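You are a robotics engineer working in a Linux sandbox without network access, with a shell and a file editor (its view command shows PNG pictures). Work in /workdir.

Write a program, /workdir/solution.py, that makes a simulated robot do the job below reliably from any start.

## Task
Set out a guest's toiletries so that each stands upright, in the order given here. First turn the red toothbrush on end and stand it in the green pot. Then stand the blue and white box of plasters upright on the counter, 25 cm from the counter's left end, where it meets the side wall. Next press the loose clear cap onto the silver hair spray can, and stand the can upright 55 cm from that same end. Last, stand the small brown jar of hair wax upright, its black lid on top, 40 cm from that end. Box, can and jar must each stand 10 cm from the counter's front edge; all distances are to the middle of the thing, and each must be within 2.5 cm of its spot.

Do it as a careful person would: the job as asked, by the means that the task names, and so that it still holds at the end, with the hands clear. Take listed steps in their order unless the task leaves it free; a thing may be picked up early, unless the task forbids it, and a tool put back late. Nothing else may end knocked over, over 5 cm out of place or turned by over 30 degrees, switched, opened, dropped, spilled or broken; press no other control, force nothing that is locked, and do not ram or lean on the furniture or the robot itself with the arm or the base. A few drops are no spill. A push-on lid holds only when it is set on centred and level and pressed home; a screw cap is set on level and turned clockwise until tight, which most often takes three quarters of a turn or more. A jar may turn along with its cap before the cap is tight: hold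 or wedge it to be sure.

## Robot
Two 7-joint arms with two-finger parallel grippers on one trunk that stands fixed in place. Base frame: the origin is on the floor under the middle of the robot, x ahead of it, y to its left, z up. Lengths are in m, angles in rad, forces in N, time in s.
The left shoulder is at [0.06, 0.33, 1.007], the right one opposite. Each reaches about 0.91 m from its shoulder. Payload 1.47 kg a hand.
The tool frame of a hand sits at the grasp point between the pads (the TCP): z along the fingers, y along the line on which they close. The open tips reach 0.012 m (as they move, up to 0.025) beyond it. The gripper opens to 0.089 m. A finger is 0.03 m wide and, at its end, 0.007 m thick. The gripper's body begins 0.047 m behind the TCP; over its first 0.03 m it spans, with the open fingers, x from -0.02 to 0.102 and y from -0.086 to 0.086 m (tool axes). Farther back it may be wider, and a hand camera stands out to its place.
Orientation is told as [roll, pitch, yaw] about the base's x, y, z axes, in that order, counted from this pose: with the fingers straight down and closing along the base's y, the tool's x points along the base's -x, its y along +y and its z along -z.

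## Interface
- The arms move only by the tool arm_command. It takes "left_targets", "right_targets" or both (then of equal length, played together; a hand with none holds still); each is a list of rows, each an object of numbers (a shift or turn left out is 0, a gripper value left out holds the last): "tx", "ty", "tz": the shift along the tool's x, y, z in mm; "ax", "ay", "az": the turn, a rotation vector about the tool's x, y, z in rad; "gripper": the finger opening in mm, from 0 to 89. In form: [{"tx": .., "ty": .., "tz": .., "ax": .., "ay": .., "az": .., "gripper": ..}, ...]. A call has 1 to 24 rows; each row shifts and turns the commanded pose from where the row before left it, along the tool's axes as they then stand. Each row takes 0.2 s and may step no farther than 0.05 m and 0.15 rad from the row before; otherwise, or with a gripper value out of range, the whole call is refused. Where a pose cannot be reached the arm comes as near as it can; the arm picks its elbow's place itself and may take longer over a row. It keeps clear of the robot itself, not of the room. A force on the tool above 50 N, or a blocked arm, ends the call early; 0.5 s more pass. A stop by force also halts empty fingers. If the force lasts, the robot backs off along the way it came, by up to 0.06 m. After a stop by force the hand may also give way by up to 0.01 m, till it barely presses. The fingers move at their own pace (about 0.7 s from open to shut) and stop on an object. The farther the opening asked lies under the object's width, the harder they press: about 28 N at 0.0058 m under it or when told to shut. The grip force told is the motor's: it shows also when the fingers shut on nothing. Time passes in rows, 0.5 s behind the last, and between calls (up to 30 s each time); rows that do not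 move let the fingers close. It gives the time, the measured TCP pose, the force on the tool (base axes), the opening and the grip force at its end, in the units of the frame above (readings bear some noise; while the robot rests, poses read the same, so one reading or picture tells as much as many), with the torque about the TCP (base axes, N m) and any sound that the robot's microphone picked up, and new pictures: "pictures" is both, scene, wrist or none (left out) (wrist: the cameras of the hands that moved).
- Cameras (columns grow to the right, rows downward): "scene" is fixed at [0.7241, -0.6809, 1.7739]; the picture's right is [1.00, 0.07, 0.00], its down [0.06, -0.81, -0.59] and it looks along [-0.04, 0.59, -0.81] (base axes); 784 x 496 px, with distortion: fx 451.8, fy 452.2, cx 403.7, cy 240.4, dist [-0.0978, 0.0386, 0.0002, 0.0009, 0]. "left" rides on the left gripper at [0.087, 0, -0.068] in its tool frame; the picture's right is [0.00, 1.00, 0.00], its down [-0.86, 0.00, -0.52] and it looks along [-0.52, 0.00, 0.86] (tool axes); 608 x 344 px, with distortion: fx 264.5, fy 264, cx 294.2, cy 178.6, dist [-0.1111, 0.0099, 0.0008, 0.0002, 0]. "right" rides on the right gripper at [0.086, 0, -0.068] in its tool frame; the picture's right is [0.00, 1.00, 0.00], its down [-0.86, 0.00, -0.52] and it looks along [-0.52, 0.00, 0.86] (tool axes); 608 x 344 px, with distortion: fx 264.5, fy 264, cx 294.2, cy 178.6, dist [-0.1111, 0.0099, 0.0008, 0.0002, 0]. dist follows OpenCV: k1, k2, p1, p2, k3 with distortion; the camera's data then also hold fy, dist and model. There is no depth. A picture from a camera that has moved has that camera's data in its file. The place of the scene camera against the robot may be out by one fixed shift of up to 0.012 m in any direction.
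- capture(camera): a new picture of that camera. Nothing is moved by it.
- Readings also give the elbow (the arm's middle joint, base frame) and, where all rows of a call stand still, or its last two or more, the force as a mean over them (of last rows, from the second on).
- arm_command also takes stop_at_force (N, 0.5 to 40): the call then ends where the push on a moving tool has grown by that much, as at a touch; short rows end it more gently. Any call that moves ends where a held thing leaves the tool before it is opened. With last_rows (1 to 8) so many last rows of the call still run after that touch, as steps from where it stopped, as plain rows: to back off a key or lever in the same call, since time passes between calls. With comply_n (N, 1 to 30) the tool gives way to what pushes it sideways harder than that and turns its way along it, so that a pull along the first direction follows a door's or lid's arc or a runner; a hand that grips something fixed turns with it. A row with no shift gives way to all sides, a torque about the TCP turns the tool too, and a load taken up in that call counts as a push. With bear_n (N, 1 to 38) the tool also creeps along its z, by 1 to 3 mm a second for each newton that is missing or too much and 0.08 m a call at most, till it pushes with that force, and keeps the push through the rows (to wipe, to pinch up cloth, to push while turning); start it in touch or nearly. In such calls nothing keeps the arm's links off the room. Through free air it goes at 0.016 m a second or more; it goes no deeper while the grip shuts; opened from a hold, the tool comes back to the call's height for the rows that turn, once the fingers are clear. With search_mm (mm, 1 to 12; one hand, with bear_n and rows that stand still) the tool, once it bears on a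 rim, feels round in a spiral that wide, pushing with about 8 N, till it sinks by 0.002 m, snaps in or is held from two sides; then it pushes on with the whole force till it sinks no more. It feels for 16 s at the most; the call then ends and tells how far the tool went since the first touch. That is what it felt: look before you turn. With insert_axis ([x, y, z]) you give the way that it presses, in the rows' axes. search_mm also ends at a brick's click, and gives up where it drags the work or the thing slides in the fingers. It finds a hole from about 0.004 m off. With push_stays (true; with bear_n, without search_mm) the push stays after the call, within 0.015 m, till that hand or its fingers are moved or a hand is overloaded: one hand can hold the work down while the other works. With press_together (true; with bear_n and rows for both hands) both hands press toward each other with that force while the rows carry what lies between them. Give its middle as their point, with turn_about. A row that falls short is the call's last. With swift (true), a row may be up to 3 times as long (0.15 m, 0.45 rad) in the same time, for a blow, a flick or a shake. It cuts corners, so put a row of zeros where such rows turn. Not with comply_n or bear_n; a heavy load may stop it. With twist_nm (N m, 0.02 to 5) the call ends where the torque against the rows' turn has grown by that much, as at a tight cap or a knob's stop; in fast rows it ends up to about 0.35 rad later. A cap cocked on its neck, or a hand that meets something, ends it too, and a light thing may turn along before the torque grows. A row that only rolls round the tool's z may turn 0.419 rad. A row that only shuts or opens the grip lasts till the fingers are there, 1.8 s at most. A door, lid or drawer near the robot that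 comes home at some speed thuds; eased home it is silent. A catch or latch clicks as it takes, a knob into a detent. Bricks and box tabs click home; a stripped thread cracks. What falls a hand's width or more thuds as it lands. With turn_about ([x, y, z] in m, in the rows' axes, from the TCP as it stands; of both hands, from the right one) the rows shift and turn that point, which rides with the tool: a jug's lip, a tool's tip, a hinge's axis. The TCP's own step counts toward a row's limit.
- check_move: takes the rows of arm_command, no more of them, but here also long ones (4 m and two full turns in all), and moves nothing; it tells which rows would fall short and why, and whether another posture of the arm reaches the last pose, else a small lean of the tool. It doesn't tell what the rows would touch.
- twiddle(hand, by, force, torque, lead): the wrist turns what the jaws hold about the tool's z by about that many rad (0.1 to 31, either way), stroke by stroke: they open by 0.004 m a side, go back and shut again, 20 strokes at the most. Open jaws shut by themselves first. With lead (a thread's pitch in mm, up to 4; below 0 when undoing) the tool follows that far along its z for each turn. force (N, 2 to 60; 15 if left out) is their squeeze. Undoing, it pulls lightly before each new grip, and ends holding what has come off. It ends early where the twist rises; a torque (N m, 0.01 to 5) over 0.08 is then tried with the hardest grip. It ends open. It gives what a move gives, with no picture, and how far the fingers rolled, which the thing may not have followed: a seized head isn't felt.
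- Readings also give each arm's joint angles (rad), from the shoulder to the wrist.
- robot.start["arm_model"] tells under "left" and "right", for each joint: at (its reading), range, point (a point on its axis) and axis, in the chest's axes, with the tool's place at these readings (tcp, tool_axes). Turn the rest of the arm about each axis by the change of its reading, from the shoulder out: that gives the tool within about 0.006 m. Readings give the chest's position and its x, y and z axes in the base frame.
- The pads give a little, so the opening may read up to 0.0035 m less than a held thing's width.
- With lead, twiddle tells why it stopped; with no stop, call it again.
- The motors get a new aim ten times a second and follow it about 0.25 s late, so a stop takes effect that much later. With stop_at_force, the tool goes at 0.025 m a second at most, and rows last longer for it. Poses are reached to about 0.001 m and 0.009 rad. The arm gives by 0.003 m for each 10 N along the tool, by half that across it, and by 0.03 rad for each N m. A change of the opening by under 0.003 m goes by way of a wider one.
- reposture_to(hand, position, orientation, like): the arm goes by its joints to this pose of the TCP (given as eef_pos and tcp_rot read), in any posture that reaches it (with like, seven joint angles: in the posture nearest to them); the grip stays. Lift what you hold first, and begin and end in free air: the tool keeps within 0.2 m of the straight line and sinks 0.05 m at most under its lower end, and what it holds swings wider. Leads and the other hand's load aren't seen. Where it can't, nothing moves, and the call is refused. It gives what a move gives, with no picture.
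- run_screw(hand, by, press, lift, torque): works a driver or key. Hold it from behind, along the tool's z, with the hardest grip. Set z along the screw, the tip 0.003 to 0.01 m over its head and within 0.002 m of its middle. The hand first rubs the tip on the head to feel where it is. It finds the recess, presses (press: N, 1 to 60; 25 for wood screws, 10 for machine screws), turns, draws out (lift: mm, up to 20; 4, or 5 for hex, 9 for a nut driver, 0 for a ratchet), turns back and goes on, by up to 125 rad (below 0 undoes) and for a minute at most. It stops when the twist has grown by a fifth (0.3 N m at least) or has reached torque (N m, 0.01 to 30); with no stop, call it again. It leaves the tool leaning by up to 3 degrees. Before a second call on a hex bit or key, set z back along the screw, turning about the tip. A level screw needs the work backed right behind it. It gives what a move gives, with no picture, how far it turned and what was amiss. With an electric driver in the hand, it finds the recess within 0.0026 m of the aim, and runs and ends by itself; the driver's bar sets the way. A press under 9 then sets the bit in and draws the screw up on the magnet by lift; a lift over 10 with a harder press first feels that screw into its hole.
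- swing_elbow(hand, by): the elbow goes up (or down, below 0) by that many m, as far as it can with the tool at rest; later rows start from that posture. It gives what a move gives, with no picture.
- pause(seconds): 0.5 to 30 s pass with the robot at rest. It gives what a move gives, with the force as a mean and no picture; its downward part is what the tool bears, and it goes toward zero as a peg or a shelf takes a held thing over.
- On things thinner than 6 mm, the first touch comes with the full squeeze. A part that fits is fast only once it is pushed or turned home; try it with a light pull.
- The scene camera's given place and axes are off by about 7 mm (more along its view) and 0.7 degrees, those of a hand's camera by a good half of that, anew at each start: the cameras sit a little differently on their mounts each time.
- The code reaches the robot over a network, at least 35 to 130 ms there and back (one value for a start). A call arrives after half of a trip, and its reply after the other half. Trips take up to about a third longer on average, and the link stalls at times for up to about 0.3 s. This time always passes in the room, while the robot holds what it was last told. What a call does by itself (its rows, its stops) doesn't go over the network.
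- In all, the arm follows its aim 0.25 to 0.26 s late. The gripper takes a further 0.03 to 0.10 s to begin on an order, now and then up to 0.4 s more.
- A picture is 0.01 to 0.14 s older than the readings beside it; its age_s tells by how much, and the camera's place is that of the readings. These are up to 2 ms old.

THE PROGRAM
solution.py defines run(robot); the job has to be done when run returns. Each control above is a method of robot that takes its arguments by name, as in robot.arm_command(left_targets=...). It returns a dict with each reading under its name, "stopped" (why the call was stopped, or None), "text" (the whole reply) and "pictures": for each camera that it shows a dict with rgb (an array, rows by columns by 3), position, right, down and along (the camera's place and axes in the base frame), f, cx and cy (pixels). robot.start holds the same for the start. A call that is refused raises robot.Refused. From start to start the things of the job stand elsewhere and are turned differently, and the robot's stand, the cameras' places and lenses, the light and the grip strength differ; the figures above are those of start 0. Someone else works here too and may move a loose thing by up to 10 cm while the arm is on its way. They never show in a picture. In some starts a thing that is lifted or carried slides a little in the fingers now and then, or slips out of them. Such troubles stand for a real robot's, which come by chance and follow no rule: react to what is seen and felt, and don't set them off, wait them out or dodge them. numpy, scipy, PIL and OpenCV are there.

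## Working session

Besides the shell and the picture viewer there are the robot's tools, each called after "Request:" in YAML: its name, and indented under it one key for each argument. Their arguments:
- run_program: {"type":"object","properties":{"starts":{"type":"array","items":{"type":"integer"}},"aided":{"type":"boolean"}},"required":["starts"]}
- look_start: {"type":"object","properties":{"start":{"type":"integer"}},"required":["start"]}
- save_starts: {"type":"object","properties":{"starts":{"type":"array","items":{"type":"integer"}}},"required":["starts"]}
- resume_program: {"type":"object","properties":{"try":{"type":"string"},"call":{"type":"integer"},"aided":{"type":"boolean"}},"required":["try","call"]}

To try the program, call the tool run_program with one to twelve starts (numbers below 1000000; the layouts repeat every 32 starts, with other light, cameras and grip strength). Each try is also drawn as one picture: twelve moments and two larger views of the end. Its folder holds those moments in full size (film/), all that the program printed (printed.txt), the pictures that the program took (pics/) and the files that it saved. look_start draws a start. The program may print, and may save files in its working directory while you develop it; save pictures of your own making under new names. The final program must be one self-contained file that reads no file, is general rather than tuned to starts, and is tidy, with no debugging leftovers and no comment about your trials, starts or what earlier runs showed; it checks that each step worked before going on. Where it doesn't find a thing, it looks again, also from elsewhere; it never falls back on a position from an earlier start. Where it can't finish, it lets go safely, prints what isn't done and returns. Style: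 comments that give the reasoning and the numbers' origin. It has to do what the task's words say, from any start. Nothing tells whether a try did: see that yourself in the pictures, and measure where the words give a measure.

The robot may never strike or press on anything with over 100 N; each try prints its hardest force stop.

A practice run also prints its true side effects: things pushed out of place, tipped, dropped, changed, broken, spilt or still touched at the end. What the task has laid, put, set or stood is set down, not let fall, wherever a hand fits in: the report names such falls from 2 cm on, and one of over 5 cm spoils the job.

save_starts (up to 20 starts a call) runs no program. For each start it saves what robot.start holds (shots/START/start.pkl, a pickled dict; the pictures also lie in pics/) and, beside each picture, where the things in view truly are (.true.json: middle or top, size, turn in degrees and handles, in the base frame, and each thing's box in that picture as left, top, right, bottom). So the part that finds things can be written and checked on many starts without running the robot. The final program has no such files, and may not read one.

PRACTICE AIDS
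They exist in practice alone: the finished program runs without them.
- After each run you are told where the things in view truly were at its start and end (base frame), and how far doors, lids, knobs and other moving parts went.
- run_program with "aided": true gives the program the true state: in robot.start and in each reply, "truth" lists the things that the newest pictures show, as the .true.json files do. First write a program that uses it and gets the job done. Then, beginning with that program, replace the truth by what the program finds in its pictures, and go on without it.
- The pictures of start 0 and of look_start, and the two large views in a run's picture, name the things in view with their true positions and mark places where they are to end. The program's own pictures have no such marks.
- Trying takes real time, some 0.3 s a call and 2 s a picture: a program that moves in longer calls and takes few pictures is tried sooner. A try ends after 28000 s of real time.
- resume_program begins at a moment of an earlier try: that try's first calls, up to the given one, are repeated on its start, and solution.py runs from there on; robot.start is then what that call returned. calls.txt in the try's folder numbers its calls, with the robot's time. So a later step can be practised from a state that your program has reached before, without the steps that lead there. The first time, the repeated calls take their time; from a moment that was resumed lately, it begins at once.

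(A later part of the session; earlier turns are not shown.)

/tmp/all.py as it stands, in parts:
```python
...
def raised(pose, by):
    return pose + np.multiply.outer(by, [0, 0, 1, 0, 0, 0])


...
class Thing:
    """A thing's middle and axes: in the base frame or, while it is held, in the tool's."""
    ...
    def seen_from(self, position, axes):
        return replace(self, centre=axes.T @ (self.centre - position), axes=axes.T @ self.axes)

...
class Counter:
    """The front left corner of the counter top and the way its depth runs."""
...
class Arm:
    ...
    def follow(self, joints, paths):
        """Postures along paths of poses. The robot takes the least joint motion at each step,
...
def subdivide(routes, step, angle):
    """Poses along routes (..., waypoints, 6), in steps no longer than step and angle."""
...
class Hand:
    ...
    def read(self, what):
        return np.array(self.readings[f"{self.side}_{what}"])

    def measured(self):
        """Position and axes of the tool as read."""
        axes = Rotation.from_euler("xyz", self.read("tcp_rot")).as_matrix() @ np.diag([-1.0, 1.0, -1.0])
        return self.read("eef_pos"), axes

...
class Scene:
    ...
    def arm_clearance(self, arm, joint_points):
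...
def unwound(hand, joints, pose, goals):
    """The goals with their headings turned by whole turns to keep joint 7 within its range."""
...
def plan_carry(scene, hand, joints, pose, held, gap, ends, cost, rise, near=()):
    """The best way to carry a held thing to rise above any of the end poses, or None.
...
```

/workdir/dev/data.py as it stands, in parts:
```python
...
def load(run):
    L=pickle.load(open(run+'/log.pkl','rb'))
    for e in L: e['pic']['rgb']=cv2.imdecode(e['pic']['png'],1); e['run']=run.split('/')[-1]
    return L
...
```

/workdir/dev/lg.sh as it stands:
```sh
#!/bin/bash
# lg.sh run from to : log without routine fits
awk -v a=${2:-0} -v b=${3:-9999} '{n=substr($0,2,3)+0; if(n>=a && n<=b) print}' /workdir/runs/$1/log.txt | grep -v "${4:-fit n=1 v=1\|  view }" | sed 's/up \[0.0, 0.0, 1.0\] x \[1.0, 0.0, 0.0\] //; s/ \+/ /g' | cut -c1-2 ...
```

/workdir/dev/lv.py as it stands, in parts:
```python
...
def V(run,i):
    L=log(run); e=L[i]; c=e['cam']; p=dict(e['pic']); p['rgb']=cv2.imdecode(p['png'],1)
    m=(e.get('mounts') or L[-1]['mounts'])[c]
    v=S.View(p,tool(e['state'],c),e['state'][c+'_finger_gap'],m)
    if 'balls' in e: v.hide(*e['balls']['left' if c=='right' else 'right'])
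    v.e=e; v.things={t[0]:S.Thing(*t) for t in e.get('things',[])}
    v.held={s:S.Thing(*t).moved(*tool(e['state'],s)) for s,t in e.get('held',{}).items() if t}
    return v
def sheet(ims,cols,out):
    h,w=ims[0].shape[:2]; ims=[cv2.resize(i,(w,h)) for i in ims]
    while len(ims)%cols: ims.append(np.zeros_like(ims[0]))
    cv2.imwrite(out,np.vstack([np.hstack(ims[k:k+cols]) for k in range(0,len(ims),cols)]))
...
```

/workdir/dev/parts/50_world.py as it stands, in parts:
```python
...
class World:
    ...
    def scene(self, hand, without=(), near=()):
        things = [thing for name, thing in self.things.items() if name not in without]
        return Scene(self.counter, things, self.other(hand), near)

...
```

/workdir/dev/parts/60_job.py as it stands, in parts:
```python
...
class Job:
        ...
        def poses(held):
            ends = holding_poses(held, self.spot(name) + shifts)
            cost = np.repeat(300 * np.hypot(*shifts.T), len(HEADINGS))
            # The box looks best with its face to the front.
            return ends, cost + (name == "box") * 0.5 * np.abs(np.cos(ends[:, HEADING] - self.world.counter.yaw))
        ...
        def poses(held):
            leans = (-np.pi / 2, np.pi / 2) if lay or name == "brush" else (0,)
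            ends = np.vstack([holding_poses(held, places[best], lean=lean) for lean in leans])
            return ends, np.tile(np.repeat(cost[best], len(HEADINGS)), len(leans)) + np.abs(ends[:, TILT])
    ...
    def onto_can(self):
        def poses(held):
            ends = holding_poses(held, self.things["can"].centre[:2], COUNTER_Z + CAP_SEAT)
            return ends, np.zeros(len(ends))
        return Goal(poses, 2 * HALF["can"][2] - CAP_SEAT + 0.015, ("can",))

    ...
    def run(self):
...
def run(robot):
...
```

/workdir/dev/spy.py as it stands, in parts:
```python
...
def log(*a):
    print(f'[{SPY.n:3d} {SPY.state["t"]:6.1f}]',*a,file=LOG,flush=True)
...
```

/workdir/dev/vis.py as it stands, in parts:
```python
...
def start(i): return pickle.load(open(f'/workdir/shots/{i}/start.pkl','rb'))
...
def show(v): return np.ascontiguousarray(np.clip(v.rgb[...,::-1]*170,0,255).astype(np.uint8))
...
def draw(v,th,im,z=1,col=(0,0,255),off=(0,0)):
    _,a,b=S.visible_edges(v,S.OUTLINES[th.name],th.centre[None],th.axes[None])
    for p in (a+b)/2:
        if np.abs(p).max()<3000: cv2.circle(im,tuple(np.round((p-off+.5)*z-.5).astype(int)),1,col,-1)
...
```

View /tmp/v.png

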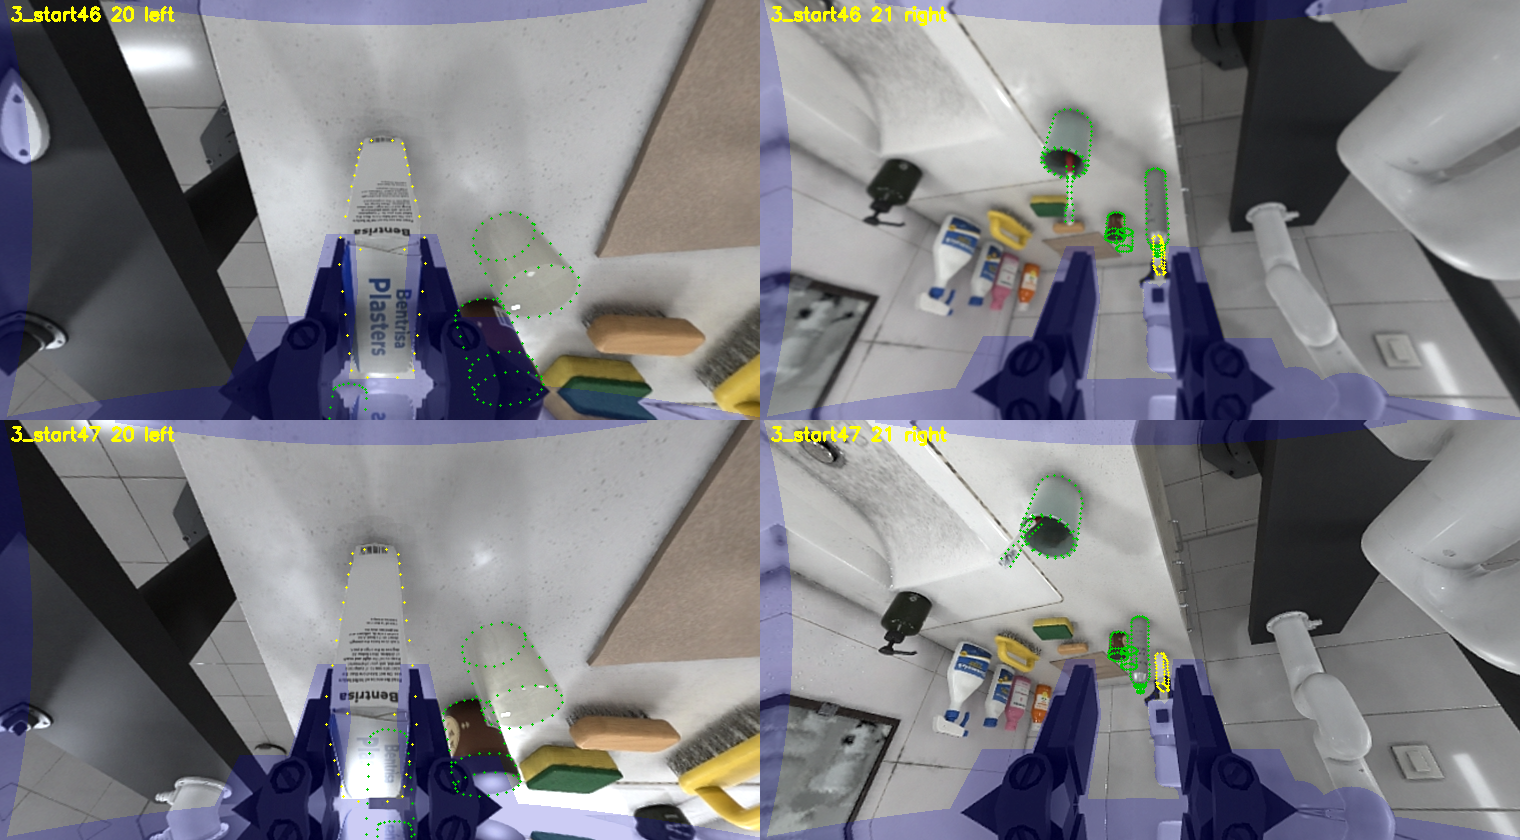

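```bash
cd /workdir/runs && ls; grep -H 'inhand' 01[1-3]*/log.txt | sed 's/\/log.txt//; s/tilt/t/g; s/ yaw [-0-9.]*//g; s/ \+/ /g' | cut -c1-190
```

```text
003_start0
004_start0
005_start4
006_start0
006_start24
006_start5
007_start33
007_start34
007_start35
007_start38
007_start39
007_start40
008_start41
009_start41
010_start33
011_start41
011_start42
012_start41
012_start42
012_start43
012_start44
013_start41
013_start42
013_start45
013_start46
013_start47
013_start48
011_start41:[ 29 62.0] inhand s=0.39 before=0.23 shift [16.1, 0.0, -13.6] turn -0.364 | old err [1.1, -1.0, -0.5] t 82 | new err [-6.9, 12.9, -14.0] t 82
011_start41:[ 33 68.8] inhand s=0.30 before=0.29 shift [-2.8, 0.0, 4.2] turn -0.036 | old err [-9.3, 16.4, -6.9] t 61 | new err [-6.8, 12.0, -6.6] t 61
011_start42:[ 30 63.0] inhand s=0.30 before=0.12 shift [20.7, 0.0, -14.5] turn 0.418 | old err [0.3, 1.9, 1.2] t 78 | new err [-4.4, -15.4, -16.6] t 78
012_start41:[ 29 68.3] inhand s=0.29 before=0.23 shift [14.5, -0.0, -7.8] turn -0.457 | old err [1.1, -1.5, 2.0] t 80 | new err [-4.0, 7.2, -11.0] t 80
012_start41:[ 40 93.7] inhand s=0.33 before=0.22 shift [18.1, 0.0, -13.2] turn -0.320 | old err [1.0, -2.2, -1.6] t 3 | new err [-3.8, 15.4, 11.5] t 3
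012_start41:[ 70 142.3] inhand s=0.33 before=0.22 shift [-1.8, 0.0, -1.0] turn -0.267 | old err [1.8, -1.3, 0.2] t 80 | new err [1.2, -0.9, 2.1] t 80
012_start41:[101 199.2] inhand s=0.39 before=0.06 shift [-9.8, -0.0, 27.8] turn 0.050 | old err [-0.4, -8.5, 17.1] t 0 | new err [-0.4, 6.0, -8.5] t 0
012_start41:[122 238.8] inhand s=0.13 before=0.03 shift [-2.3, 0.0, -4.9] turn 0.043 | old err [2.3, -1.6, -5.0] t 1 | new err [0.0, 0.7, -0.7] t 1
012_start42:[ 30 70.2] inhand s=0.28 before=0.10 shift [13.9, -0.0, 3.5] turn 0.411 | old err [0.1, 2.0, 1.4] t 78 | new err [0.4, 3.1, -12.9] t 78
012_start42:[ 57 120.4] inhand s=0.37 before=0.27 shift [-49.7, 0.0, 19.5] turn -0.619 | old err [0.3, -3.1, -0.0] t 0 | new err [0.3, -52.7, -19.7] t 0
012_start42:[ 79 167.7] inhand s=0.22 before=0.20 shift [-2.0, 0.0, 0.4] turn 0.003 | old err [0.4, -1.8, -0.3] t 0 | new err [-0.1, -0.0, -1.1] t 0
012_start43:[ 47 88.8] inhand s=0.36 before=0.33 shift [13.6, -0.0, -8.6] turn 0.122 | old err [-1.3, 1.9, 2.3] t 80 | new err [4.1, -7.5, -9.6] t 80
012_start43:[ 81 158.8] inhand s=0.25 before=0.11 shift [-4.0, -0.0, 4.3] turn -0.022 | old err [0.2, -4.3, 0.3] t 1 | new err [0.2, -9.0, -3.3] t 1
012_start43:[103 194.6] inhand s=0.22 before=0.21 shift [-0.2, -0.0, 0.2] turn 0.013 | old err [-0.3, -0.0, 0.1] t 0 | new err [-0.4, 0.2, -0.1] t 0
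012_start43:[113 211.7] inhand s=0.32 before=0.31 shift [-0.3, 0.0, 0.9] turn -0.009 | old err [0.5, 0.1, 11.8] t 0 | new err [0.4, 0.4, 10.9] t 0
012_start43:[134 236.5] inhand s=0.41 before=0.40 shift [-0.6, -0.0, 0.2] turn 0.006 | old err [-0.3, -0.0, 2.2] t 0 | new err [-0.6, 0.5, 2.0] t 0
012_start44:[ 30 69.7] inhand s=0.37 before=0.22 shift [2.1, -0.0, 0.8] turn 0.191 | old err [0.5, 2.1, 1.3] t 78 | new err [0.6, 2.5, -0.9] t 78
012_start44:[ 60 124.9] inhand s=0.32 before=0.20 shift [-53.1, 0.0, 14.6] turn -0.671 | old err [-2.2, -3.0, -0.1] t 1 | new err [-28.6, -49.1, -14.6] t 1
012_start44:[ 81 155.9] inhand s=0.20 before=0.20 shift [-0.0, 0.0, -0.6] turn 0.012 | old err [0.2, 0.6, -0.3] t 0 | new err [0.2, 0.6, 0.3] t 0
012_start44:[ 91 173.1] inhand s=0.30 before=0.28 shift [1.0, -0.0, -3.2] turn -0.005 | old err [0.5, 0.0, 11.2] t 0 | new err [0.5, 1.0, 14.4] t 0
012_start44:[112 198.9] inhand s=0.27 before=0.27 shift [-0.0, 0.0, -0.6] turn 0.008 | old err [-0.1, -0.5, 1.1] t 0 | new err [-0.1, -0.5, 1.7] t 0
013_start41:[ 29 66.7] inhand s=0.36 before=0.21 shift [16.5, -0.0, -13.3] turn -0.432 | old err [0.3, -1.7, 0.7] t 82 | new err [-7.6, 12.1, -13.4] t 82
013_start41:[ 55 117.4] inhand s=0.34 before=0.29 shift [-1.6, -0.0, 0.5] turn 0.016 | old err [-0.0, -0.8, -0.1] t 0 | new err [-0.0, -2.1, -1.2] t 0
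013_start41:[ 77 180.5] inhand s=0.22 before=0.20 shift [-0.4, 0.0, 0.1] turn 0.021 | old err [-0.2, -0.0, 0.1] t 0 | new err [-0.5, 0.0, -0.0] t 0
013_start42:[ 30 67.6] inhand s=0.32 before=0.12 shift [16.3, 0.0, -16.4] turn -0.305 | old err [0.0, 2.1, 0.4] t 80 | new err [-4.7, -16.3, -12.8] t 80
013_start42:[ 56 117.0] inhand s=0.36 before=0.28 shift [0.8, 0.0, 19.2] turn -0.011 | old err [0.5, -5.0, 15.4] t 0 | new err [0.4, -4.0, -3.8] t 0
013_start42:[ 78 157.8] inhand s=0.19 before=0.19 shift [-0.0, 0.0, -0.2] turn 0.009 | old err [0.6, -0.2, -0.1] t 1 | new err [0.5, -0.1, 0.1] t 1
013_start42:[ 87 176.1] inhand s=0.21 before=0.08 shift [2.2, -0.0, -4.9] turn -0.009 | old err [-0.1, 1.0, 11.7] t 0 | new err [0.2, -0.1, 17.0] t 0
013_start42:[109 201.9] inhand s=0.43 before=0.42 shift [0.5, 0.0, -0.2] turn 0.003 | old err [0.5, 0.0, 1.1] t 0 | new err [0.8, -0.3, 1.3] t 0
013_start45:[ 30 68.1] inhand s=0.24 before=0.11 shift [16.5, 0.0, -15.2] turn -0.328 | old err [-0.2, 1.5, 2.4] t 80 | new err [-0.4, -16.3, -11.2] t 80
013_start45:[ 58 121.9] inhand s=0.27 before=0.17 shift [-3.4, -0.0, 8.3] turn 0.027 | old err [-0.1, -4.8, 0.3] t 0 | new err [-0.2, -8.2, -8.0] t 0
013_start45:[ 62 125.3] inhand s=0.24 before=0.24 shift [-1.8, 0.0, -4.4] turn 0.164 | old err [0.1, -8.0, -7.5] t 1 | new err [0.1, -9.7, -3.1] t 1
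013_start45:[ 83 158.5] inhand s=0.18 before=0.18 shift [-12.5, -0.0, 4.5] turn 0.154 | old err [-0.2, 0.3, -0.1] t 0 | new err [3.0, -11.8, -4.6] t 0
013_start45:[ 92 175.9] inhand s=0.29 before=0.28 shift [-0.1, -0.0, -0.6] turn -0.003 | old err [-0.2, -0.3, 11.1] t 1 | new err [-0.2, -0.4, 11.7] t 1
013_start45:[113 201.6] inhand s=0.38 before=0.35 shift [-11.6, 0.0, -15.2] turn -0.677 | old err [-0.1, -0.1, 1.9] t 0 | new err [-6.0, -10.2, 17.0] t 0
013_start46:[ 30 68.8] inhand s=0.08 before=0.01 shift [5.8, 0.0, 2.3] turn -0.542 | old err [-0.5, 2.6, 0.5] t 78 | new err [-0.5, 5.8, 5.9] t 78
013_start46:[ 55 115.9] inhand s=0.31 before=0.21 shift [-42.4, 0.0, 15.2] turn -0.589 | old err [-0.1, -3.4, 0.3] t 1 | new err [-0.2, -45.9, -14.5] t 1
013_start46:[ 59 121.2] inhand s=0.34 before=0.34 shift [0.4, 0.0, -0.9] turn 0.000 | old err [-0.3, -29.9, -37.7] t 33 | new err [-0.3, -30.1, -36.7] t 33
013_start46:[ 80 147.1] inhand s=0.32 before=0.24 shift [-43.5, -0.0, 14.1] turn -0.600 | old err [-0.1, -2.9, -0.3] t 1 | new err [-0.1, -46.3, -14.5] t 1
013_start46:[102 183.4] inhand s=0.17 before=0.05 shift [0.6, 0.0, -11.8] turn -0.009 | old err [-0.1, -0.2, -12.3] t 1 | new err [0.1, 0.4, -0.5] t 1
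013_start46:[106 188.0] inhand s=0.17 before=0.16 shift [3.5, 0.0, 2.8] turn -0.121 | old err [0.1, 0.5, -0.4] t 0 | new err [1.0, 3.9, -3.1] t 0
013_start46:[115 204.1] inhand s=0.25 before=0.23 shift [1.0, 0.0, -2.6] turn -0.006 | old err [0.1, 0.1, 11.5] t 0 | new err [0.4, 1.1, 14.1] t 0
013_start46:[136 229.6] inhand s=0.36 before=0.33 shift [-6.9, 0.0, -18.4] turn -0.627 | old err [-0.0, 0.1, 2.2] t 0 | new err [-3.5, -6.1, 20.5] t 0
013_start47:[ 30 65.0] inhand s=0.35 before=0.22 shift [-3.2, -0.0, -0.7] turn -0.257 | old err [0.6, -2.0, 0.6] t 80 | new err [0.5, -1.9, 3.9] t 80
013_start47:[ 56 115.5] inhand s=0.13 before=0.06 shift [-11.9, 0.0, -16.3] turn 0.219 | old err [-0.3, -3.1, 0.4] t 0 | new err [-0.2, -12.2, 18.5] t 0
013_start48:[ 30 66.8] inhand s=0.15 before=0.09 shift [-4.1, 0.0, 14.1] turn -0.267 | old err [0.4, 1.4, 0.5] t 80 | new err [7.0, 12.9, -5.9] t 80
013_start48:[ 55 112.4] inhand s=0.31 before=0.25 shift [-39.5, 0.0, 19.6] turn -0.421 | old err [-0.1, -2.3, 6.5] t 1 | new err [-0.2, -38.0, -19.4] t 1
013_start48:[ 76 141.3] inhand s=0.25 before=0.24 shift [0.0, -0.0, -1.3] turn 0.003 | old err [-0.0, 0.8, -0.6] t 1 | new err [-0.0, 0.8, 0.7] t 1
013_start48:[ 85 157.2] inhand s=0.27 before=0.27 shift [-1.2, -0.0, -0.2] turn 0.003 | old err [0.1, -0.1, 10.9] t 1 | new err [-0.2, -1.2, 11.1] t 1
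013_start48:[106 183.1] inhand s=0.37 before=0.33 shift [-7.6, 0.0, -19.2] turn -0.661 | old err [-0.4, 0.3, 1.8] t 0 | new err [-4.3, -6.4, 21.0] t 0
```

```bash
cd /workdir/dev && cat > rp.py <<'E'
# rebuild a Job from a logged picture entry
import pickle,glob,sys,types,numpy as np
src='\n\n\n'.join(open(f).read().strip('\n') for f in sorted(glob.glob('/workdir/dev/parts/[1-6]*.py')))+'\n'
open('/tmp/rp_all.py','w').write(src); S=types.ModuleType('rp_all'); sys.modules['rp_all']=S; exec(compile(src,'/tmp/rp_all.py','exec'),S.__dict__)
def r2(v): return np.round(np.asarray(v,float),2).tolist()
def job(run,i):
    e=pickle.load(open(f'/workdir/runs/{run}/log.pkl','rb'))[i]
    st=pickle.load(open(f'/workdir/shots/{int(run.split("start")[1])%32}/start.pkl','rb'))
    R=types.SimpleNamespace(start=dict(e['state'],arm_model=st['arm_model']))
    j=S.Job(R); w=j.world; w.counter=S.Counter(*e['counter'])
    for t in e['things']: w.things[t[0]]=S.Thing(*t)
    for h in w.hands:
        t=e['held'][h.side]; h.held=t and S.Thing(*t); h.width=h.gap; h.mount=e['mounts'][h.side]
    j.e=e; return j
def index(run,n):
    return [i for i,e in enumerate(pickle.load(open(f'/workdir/runs/{run}/log.pkl','rb'))) if e['n']==n][0]
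E
export OMP_NUM_THREADS=1 OPENBLAS_NUM_THREADS=1; python - <<'E'
from rp import *
j=job('013_start41',index('013_start41',71)); w=j.world; L,R=w.hands
print(r2(L.pose),r2(L.joints),r2(R.pose))
cap=w.things.pop('cap'); L.held=cap.seen_from(*L.measured()); L.width=.051
g=j.onto_can(); print({k:r2(t.centre) for k,t in w.things.items()})
p=S.plan_carry(w.scene(L),L,L.joints,L.pose,L.held,L.width,*g.poses(L.held),g.rise,g.into); print(p)
ends=S.unwound(L,L.joints,L.pose,g.poses(L.held)[0])
routes=np.stack([np.tile(L.pose,(24,1)),np.tile(S.raised(L.pose,.2),(24,1)),S.raised(ends,g.rise),ends],1)
po,pts,mi=L.arm.follow(L.joints,S.subdivide(routes,.04,.2))
cl=w.scene(L).arm_clearance(L.arm,pts)
for k in range(24): print(r2(ends[k]),r2(po[k,-1]),round(mi[k].max(),3),round(po[k,:,3].min(),2),round(cl[k].min(),3))
print(L.arm.limits)
E
grep -n 'holding cap\|inhand\|feel' ../runs/013_start46/log.txt | sed -n '12,22p' | cut -c1-200
```

```text
[0.63, 0.18, 0.87, 5.5, 0.21, 0.0] [-0.31, 0.47, 0.61, 1.87, -0.24, 0.71, -0.41] [0.36, -0.42, 1.21, 4.32, -0.45, 0.0]
{'pot': [0.61, -0.36, 0.87], 'jar': [0.63, 0.08, 0.85], 'can': [0.6, -0.11, 0.92], 'brush': [0.63, -0.38, 0.92], 'box': [0.53, 0.23, 0.87]}
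None
[0.6, -0.11, 1.02, 3.14, 0.21, 0.0] [0.28, 0.91, 0.81, 0.69, -0.15, 1.92, -1.74] 0.354 0.62 0.025
[0.6, -0.11, 1.02, 3.4, 0.21, 0.0] [0.48, 0.97, 0.53, 0.42, -0.28, 1.97, -2.06] 0.101 0.19 0.025
[0.6, -0.11, 1.02, 3.67, 0.21, 0.0] [0.59, 1.29, 0.05, 0.23, 0.15, 2.09, -1.93] 0.382 -0.1 0.025
[0.6, -0.11, 1.02, 3.93, 0.21, 0.0] [0.49, 1.05, 0.78, 0.39, -0.51, 1.81, -1.55] 0.246 0.22 0.025
[0.6, -0.11, 1.02, 4.19, 0.21, 0.0] [0.54, 0.71, 0.13, 0.75, 0.11, 1.46, -1.46] 0.086 0.21 0.025
[0.6, -0.11, 1.02, 4.45, 0.21, 0.0] [0.6, 1.18, 0.16, 0.09, 0.05, 1.8, -1.16] 0.436 -0.1 0.025
[0.6, -0.11, 1.02, 4.71, 0.21, 0.0] [0.66, 1.23, 0.58, -0.1, -0.45, 1.88, -0.91] 0.241 -0.1 0.025
[0.6, -0.11, 1.02, 4.97, 0.21, 0.0] [0.31, 0.83, 0.69, 0.88, -0.39, 1.39, -0.49] 0.018 0.31 0.025
[0.61, -0.11, 1.02, 5.24, 0.21, 0.0] [0.34, 0.77, 0.62, 0.94, -0.37, 1.33, -0.23] 0.033 0.61 0.025
[0.61, -0.11, 1.02, 5.5, 0.21, 0.0] [0.75, 1.3, 0.57, -0.18, -0.58, 1.79, -0.13] 0.019 -0.18 0.025
[0.61, -0.11, 1.02, 5.76, 0.21, 0.0] [0.76, 1.3, 0.51, -0.18, -0.58, 1.79, 0.13] 0.006 -0.18 0.025
[0.61, -0.11, 1.02, 6.02, 0.21, 0.0] [0.45, 0.75, 0.49, 0.93, -0.44, 1.35, 0.6] 0.041 0.61 0.025
[0.61, -0.11, 1.02, 6.28, 0.21, 0.0] [0.72, 0.74, 0.0, 0.89, -0.14, 1.36, 0.74] 0.014 0.38 0.025
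[0.61, -0.11, 1.02, 6.54, 0.21, 0.0] [0.73, 1.17, 0.3, 0.1, -0.47, 1.76, 0.98] 0.052 0.05 0.025
[0.61, -0.1, 1.02, 6.81, 0.21, 0.0] [0.78, 0.87, -0.11, 0.66, -0.11, 1.54, 1.24] 0.211 0.31 0.025
[0.61, -0.1, 1.02, 7.07, 0.21, 0.0] [0.76, 1.17, 0.21, 0.15, -0.42, 1.86, 1.5] 0.176 0.15 0.025
[0.61, -0.1, 1.02, 7.33, 0.21, 0.0] [0.8, 0.84, -0.13, 0.48, -0.06, 1.82, 1.75] 0.11 0.29 0.025
[0.6, -0.1, 1.02, 7.59, 0.21, 0.0] [0.99, 0.74, -0.56, 0.57, 0.21, 1.64, 1.82] 0.375 -0.1 0.025
[0.6, -0.1, 1.02, 7.85, 0.21, 0.0] [0.83, 0.82, -0.34, 0.5, 0.16, 1.92, 2.12] 0.181 0.23 0.025
[0.6, -0.1, 1.02, 8.12, 0.21, 0.0] [0.92, 1.21, 0.13, 0.12, -0.39, 2.14, 2.47] 0.215 0.12 0.025
[0.6, -0.1, 1.02, 8.38, 0.21, 0.0] [0.78, 0.8, -0.15, 0.53, 0.05, 1.89, 2.69] 0.108 0.29 0.025
[0.6, -0.1, 1.02, 8.64, 0.21, 0.0] [0.73, 0.86, -0.56, 0.51, 0.32, 1.92, 2.52] 0.143 -0.1 0.025
[0.6, -0.1, 1.02, 2.62, 0.21, 0.0] [0.16, 0.78, 0.95, 0.64, -0.29, 1.85, -2.1] 0.209 0.61 0.025
[0.6, -0.11, 1.02, 2.88, 0.21, 0.0] [0.32, 0.85, 0.84, 0.56, -0.25, 2.0, -1.86] 0.186 0.29 0.025
[[-3.05433  3.05433]
 [-2.02458  2.05949]
 [-3.05433  3.05433]
 [-0.05236  3.15905]
 [-3.05433  3.05433]
 [-1.65806  3.10669]
 [-3.05433  3.05433]]
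157:[ 98  176.6]   holding cap 0.0507 err [-0.7, -0.1, 0.0] tilt 0 yaw -90.0
165:[102  183.4]     inhand s=0.17 before=0.05 shift [0.6, 0.0, -11.8] turn -0.009 | old err [-0.1, -0.2, -12.3] tilt 1 yaw -60.0 | new err [0.1, 0.4, -0.5] tilt 1 yaw -60.0
173:[106  188.0]     inhand s=0.17 before=0.16 shift [3.5, 0.0, 2.8] turn -0.121 | old err [0.1, 0.5, -0.4] tilt 0 yaw -60.0 | new err [1.0, 3.9, -3.1] tilt 0 yaw -60.0
176:[109  195.6]    feel 3 True short of aim [0.5, -1.4, 26.2] F [-0.1, 0.0, 0.5] gap 0.0507
178:[110  198.7]    feel 16 True short of aim [0.2, 0.3, 20.7] F [0.0, 1.0, 1.6] gap 0.0507
183:[115  204.1]     inhand s=0.25 before=0.23 shift [1.0, 0.0, -2.6] turn -0.006 | old err [0.1, 0.1, 11.5] tilt 0 yaw 55.0 | new err [0.4, 1.1, 14.1] tilt 0 yaw 55.0
185:[116  206.6]    feel 2.5 True short of aim [-0.0, -0.1, 30.0] F [0.3, 0.1, -1.9] gap 0.0507
206:[129  222.8]    feel 4 False short of aim [0.5, 0.2, 0.5] F [0.4, 0.2, -0.3] gap 0.086
214:[136  229.6]     inhand s=0.36 before=0.33 shift [-6.9, 0.0, -18.4] turn -0.627 | old err [-0.0, 0.1, 2.2] tilt 0 yaw -105.0 | new err [-3.5, -6.1, 20.5] tilt 0 yaw -105.0
216:[137  232.0]    feel 2.5 True short of aim [0.8, 0.1, 30.2] F [-0.9, -0.2, -0.7] gap 0.0554
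```

```bash
cd /workdir/dev && ./lg.sh 012_start41 20 125 'fit n=\|  view \|inpot' | cut -c1-190 | head -60; sed -n '22,34p' ../runs/012_start41/calls.txt | cut -c1-200
```

```text
[ 21 54.4] feel 2 True short of aim [0.0, -0.6, 7.0] F [-0.8, 0.3, 0.3] gap 0.0159
[ 23 56.2] holding brush 0.0099 err [0.7, -2.4, -1.0] tilt 0 yaw -74.0
[ 29 68.3] inhand s=0.29 before=0.23 shift [14.5, -0.0, -7.8] turn -0.457 | old err [1.1, -1.5, 2.0] tilt 80 yaw -62.0 | new err [-4.0, 7.2, -11.0] tilt 80 yaw -62.0
[ 29 68.3] carried to [0.62, -0.37, 0.95, 2.09, -1.4, 0.0] 0.0099 2.6s
[ 31 76.3] feel 2.5 True short of aim [1.0, -1.3, 21.2] F [0.0, -1.0, -0.5] gap 0.0099
[ 35 80.9] !! TROUBLE the brush did not come down on its place
[ 40 93.7] inhand s=0.33 before=0.22 shift [18.1, 0.0, -13.2] turn -0.320 | old err [1.0, -2.2, -1.6] tilt 3 yaw -75.0 | new err [-3.8, 15.4, 11.5] tilt 3 yaw -75.0
[ 40 93.7] carried to [0.55, -0.48, 0.84, 1.83, -0.0, 0.0] 0.0099 3.1s
[ 41 96.5] feel 2.5 True short of aim [-0.1, 0.5, 20.2] F [-0.1, -0.2, 0.5] gap 0.0099
[ 42 97.5] let go brush [539.1, -446.9, 823.1] up [0.26, -0.97, 0.0] x [0.0, -0.0, -1.0] err [0.1, -1.9, -0.9] tilt 0 yaw -75.0
[ 45 99.3] !! find missing {'pot'}
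[ 49 108.3] plan_pick right brush [0.55, -0.48, 0.84, 1.82, 0.0, 0.0] 2.8s
[ 58 124.8] feel 4 False short of aim [0.5, -0.9, 0.8] F [-0.6, 0.2, 0.5] gap 0.0235
[ 61 127.6] feel 2 True short of aim [0.4, 0.1, 7.0] F [0.1, -0.4, 0.9] gap 0.0157
[ 63 129.4] holding brush 0.0097 err [-0.1, -0.6, -2.0] tilt 0 yaw -76.0
[ 70 142.3] inhand s=0.33 before=0.22 shift [-1.8, 0.0, -1.0] turn -0.267 | old err [1.8, -1.3, 0.2] tilt 80 yaw -28.0 | new err [1.2, -0.9, 2.1] tilt 80 yaw -28.0
[ 70 142.3] carried to [0.62, -0.36, 0.96, 2.62, -1.4, 0.0] 0.0097 2.0s
[ 72 150.2] feel 2.5 True short of aim [1.5, -0.8, 19.3] F [-0.3, 0.0, -0.4] gap 0.0097
[ 75 152.0] let go brush [634.2, -370.8, 916.2] up [0.14, -0.08, 0.99] x [0.86, -0.49, -0.16] err [-1.8, 0.2, 0.2] tilt 77 yaw -26.0
[ 80 164.2] !! find missing {'pot'}
[ 85 175.0] plan_pick left box [0.48, 0.39, 0.91, 5.6, -0.17, 0.0] 2.2s
[ 94 191.4] feel 4 False short of aim [0.5, 1.0, 2.3] F [0.2, 0.2, -0.4] gap 0.056
[ 97 193.9] holding box 0.0253 err [-0.5, 1.2, -0.5] tilt 0 yaw -40.0
[101 199.2] inhand s=0.39 before=0.06 shift [-9.8, -0.0, 27.8] turn 0.050 | old err [-0.4, -8.5, 17.1] tilt 0 yaw -90.0 | new err [-0.4, 6.0, -8.5] tilt 0 yaw -90.0
[101 199.2] carried to [0.53, 0.23, 0.91, 4.71, -0.17, 0.0] 0.0253 0.9s
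[102 201.0] feel 2.5 True short of aim [-0.1, 0.3, 37.6] F [-1.0, 0.6, 1.7] gap 0.0253
[103 202.2] let go box [530.8, 233.4, 886.1] up [-0.0, -0.01, 1.0] x [0.0, -1.0, -0.0] err [-0.2, -9.6, 18.1] tilt 0 yaw -90.0
[106 204.0] plan_pick left cap [0.63, 0.18, 0.86, 5.24, 0.21, 0.0] 12.8s
[115 229.2] feel 4 False short of aim [-0.1, -0.1, 0.0] F [0.2, 0.7, 0.5] gap 0.0823
[118 232.1] holding cap 0.0512 err [-0.0, -1.0, -0.0] tilt 0 yaw -90.0
[122 238.8] inhand s=0.13 before=0.03 shift [-2.3, 0.0, -4.9] turn 0.043 | old err [2.3, -1.6, -5.0] tilt 1 yaw -73.0 | new err [0.0, 0.7, -0.7] tilt 1 yaw -73.0
[123 240.8] carried to [0.61, -0.11, 1.01, 5.5, 0.21, 0.0] 0.0509 1.2s
[124 242.5] mean force [-0.02, 0.02, -0.1]
[125 247.2] feel 3 True short of aim [0.1, -1.1, 7.8] F [0.2, -0.3, -0.1] gap 0.0509
22 55.2 s arm_command
23 56.2 s arm_command
24 58.6 s arm_command
25 63.6 s arm_command
26 63.8 s capture
27 64.2 s capture
28 68.3 s arm_command
29 68.4 s capture
30 74.3 s arm_command
31 76.3 s arm_command
32 76.4 s capture
33 76.7 s capture
34 77.7 s capture
```

```bash
cd /workdir/dev && python - <<'E'
from lv import *
ims=[]
for run in ['013_start41','013_start42','013_start45','013_start46','013_start47','013_start48']:
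    L=log(run); idx=[i for i,e in enumerate(L) if any(t and t[0]=='brush' for t in e.get('held',{}).values())]
    print(run,[(i,L[i]['cam'],L[i]['n']) for i in idx])
    for i in (idx[0],idx[2]):
        v=V(run,i); im=show(v); im[v.shown<.5]=im[v.shown<.5]*.8+[40,0,0]
        for t in v.held.values(): draw(v,t,im,col=(0,255,255))
        ims.append(cv2.resize(im,None,fx=.62,fy=.62,interpolation=cv2.INTER_AREA))
sheet(ims,4,'/tmp/v.png')
E
```

```text
013_start41 [(10, 'right', 26), (11, 'left', 27), (12, 'left', 29), (13, 'left', 32)]
013_start42 [(10, 'right', 27), (11, 'left', 28), (12, 'left', 30), (13, 'left', 33)]
013_start45 [(10, 'right', 27), (11, 'left', 28), (12, 'left', 30), (13, 'left', 34)]
013_start46 [(10, 'right', 27), (11, 'left', 28), (12, 'left', 30), (13, 'left', 33)]
013_start47 [(10, 'right', 27), (11, 'left', 28), (12, 'left', 30), (13, 'left', 33)]
013_start48 [(10, 'right', 27), (11, 'left', 28), (12, 'left', 30), (13, 'left', 33)]
```

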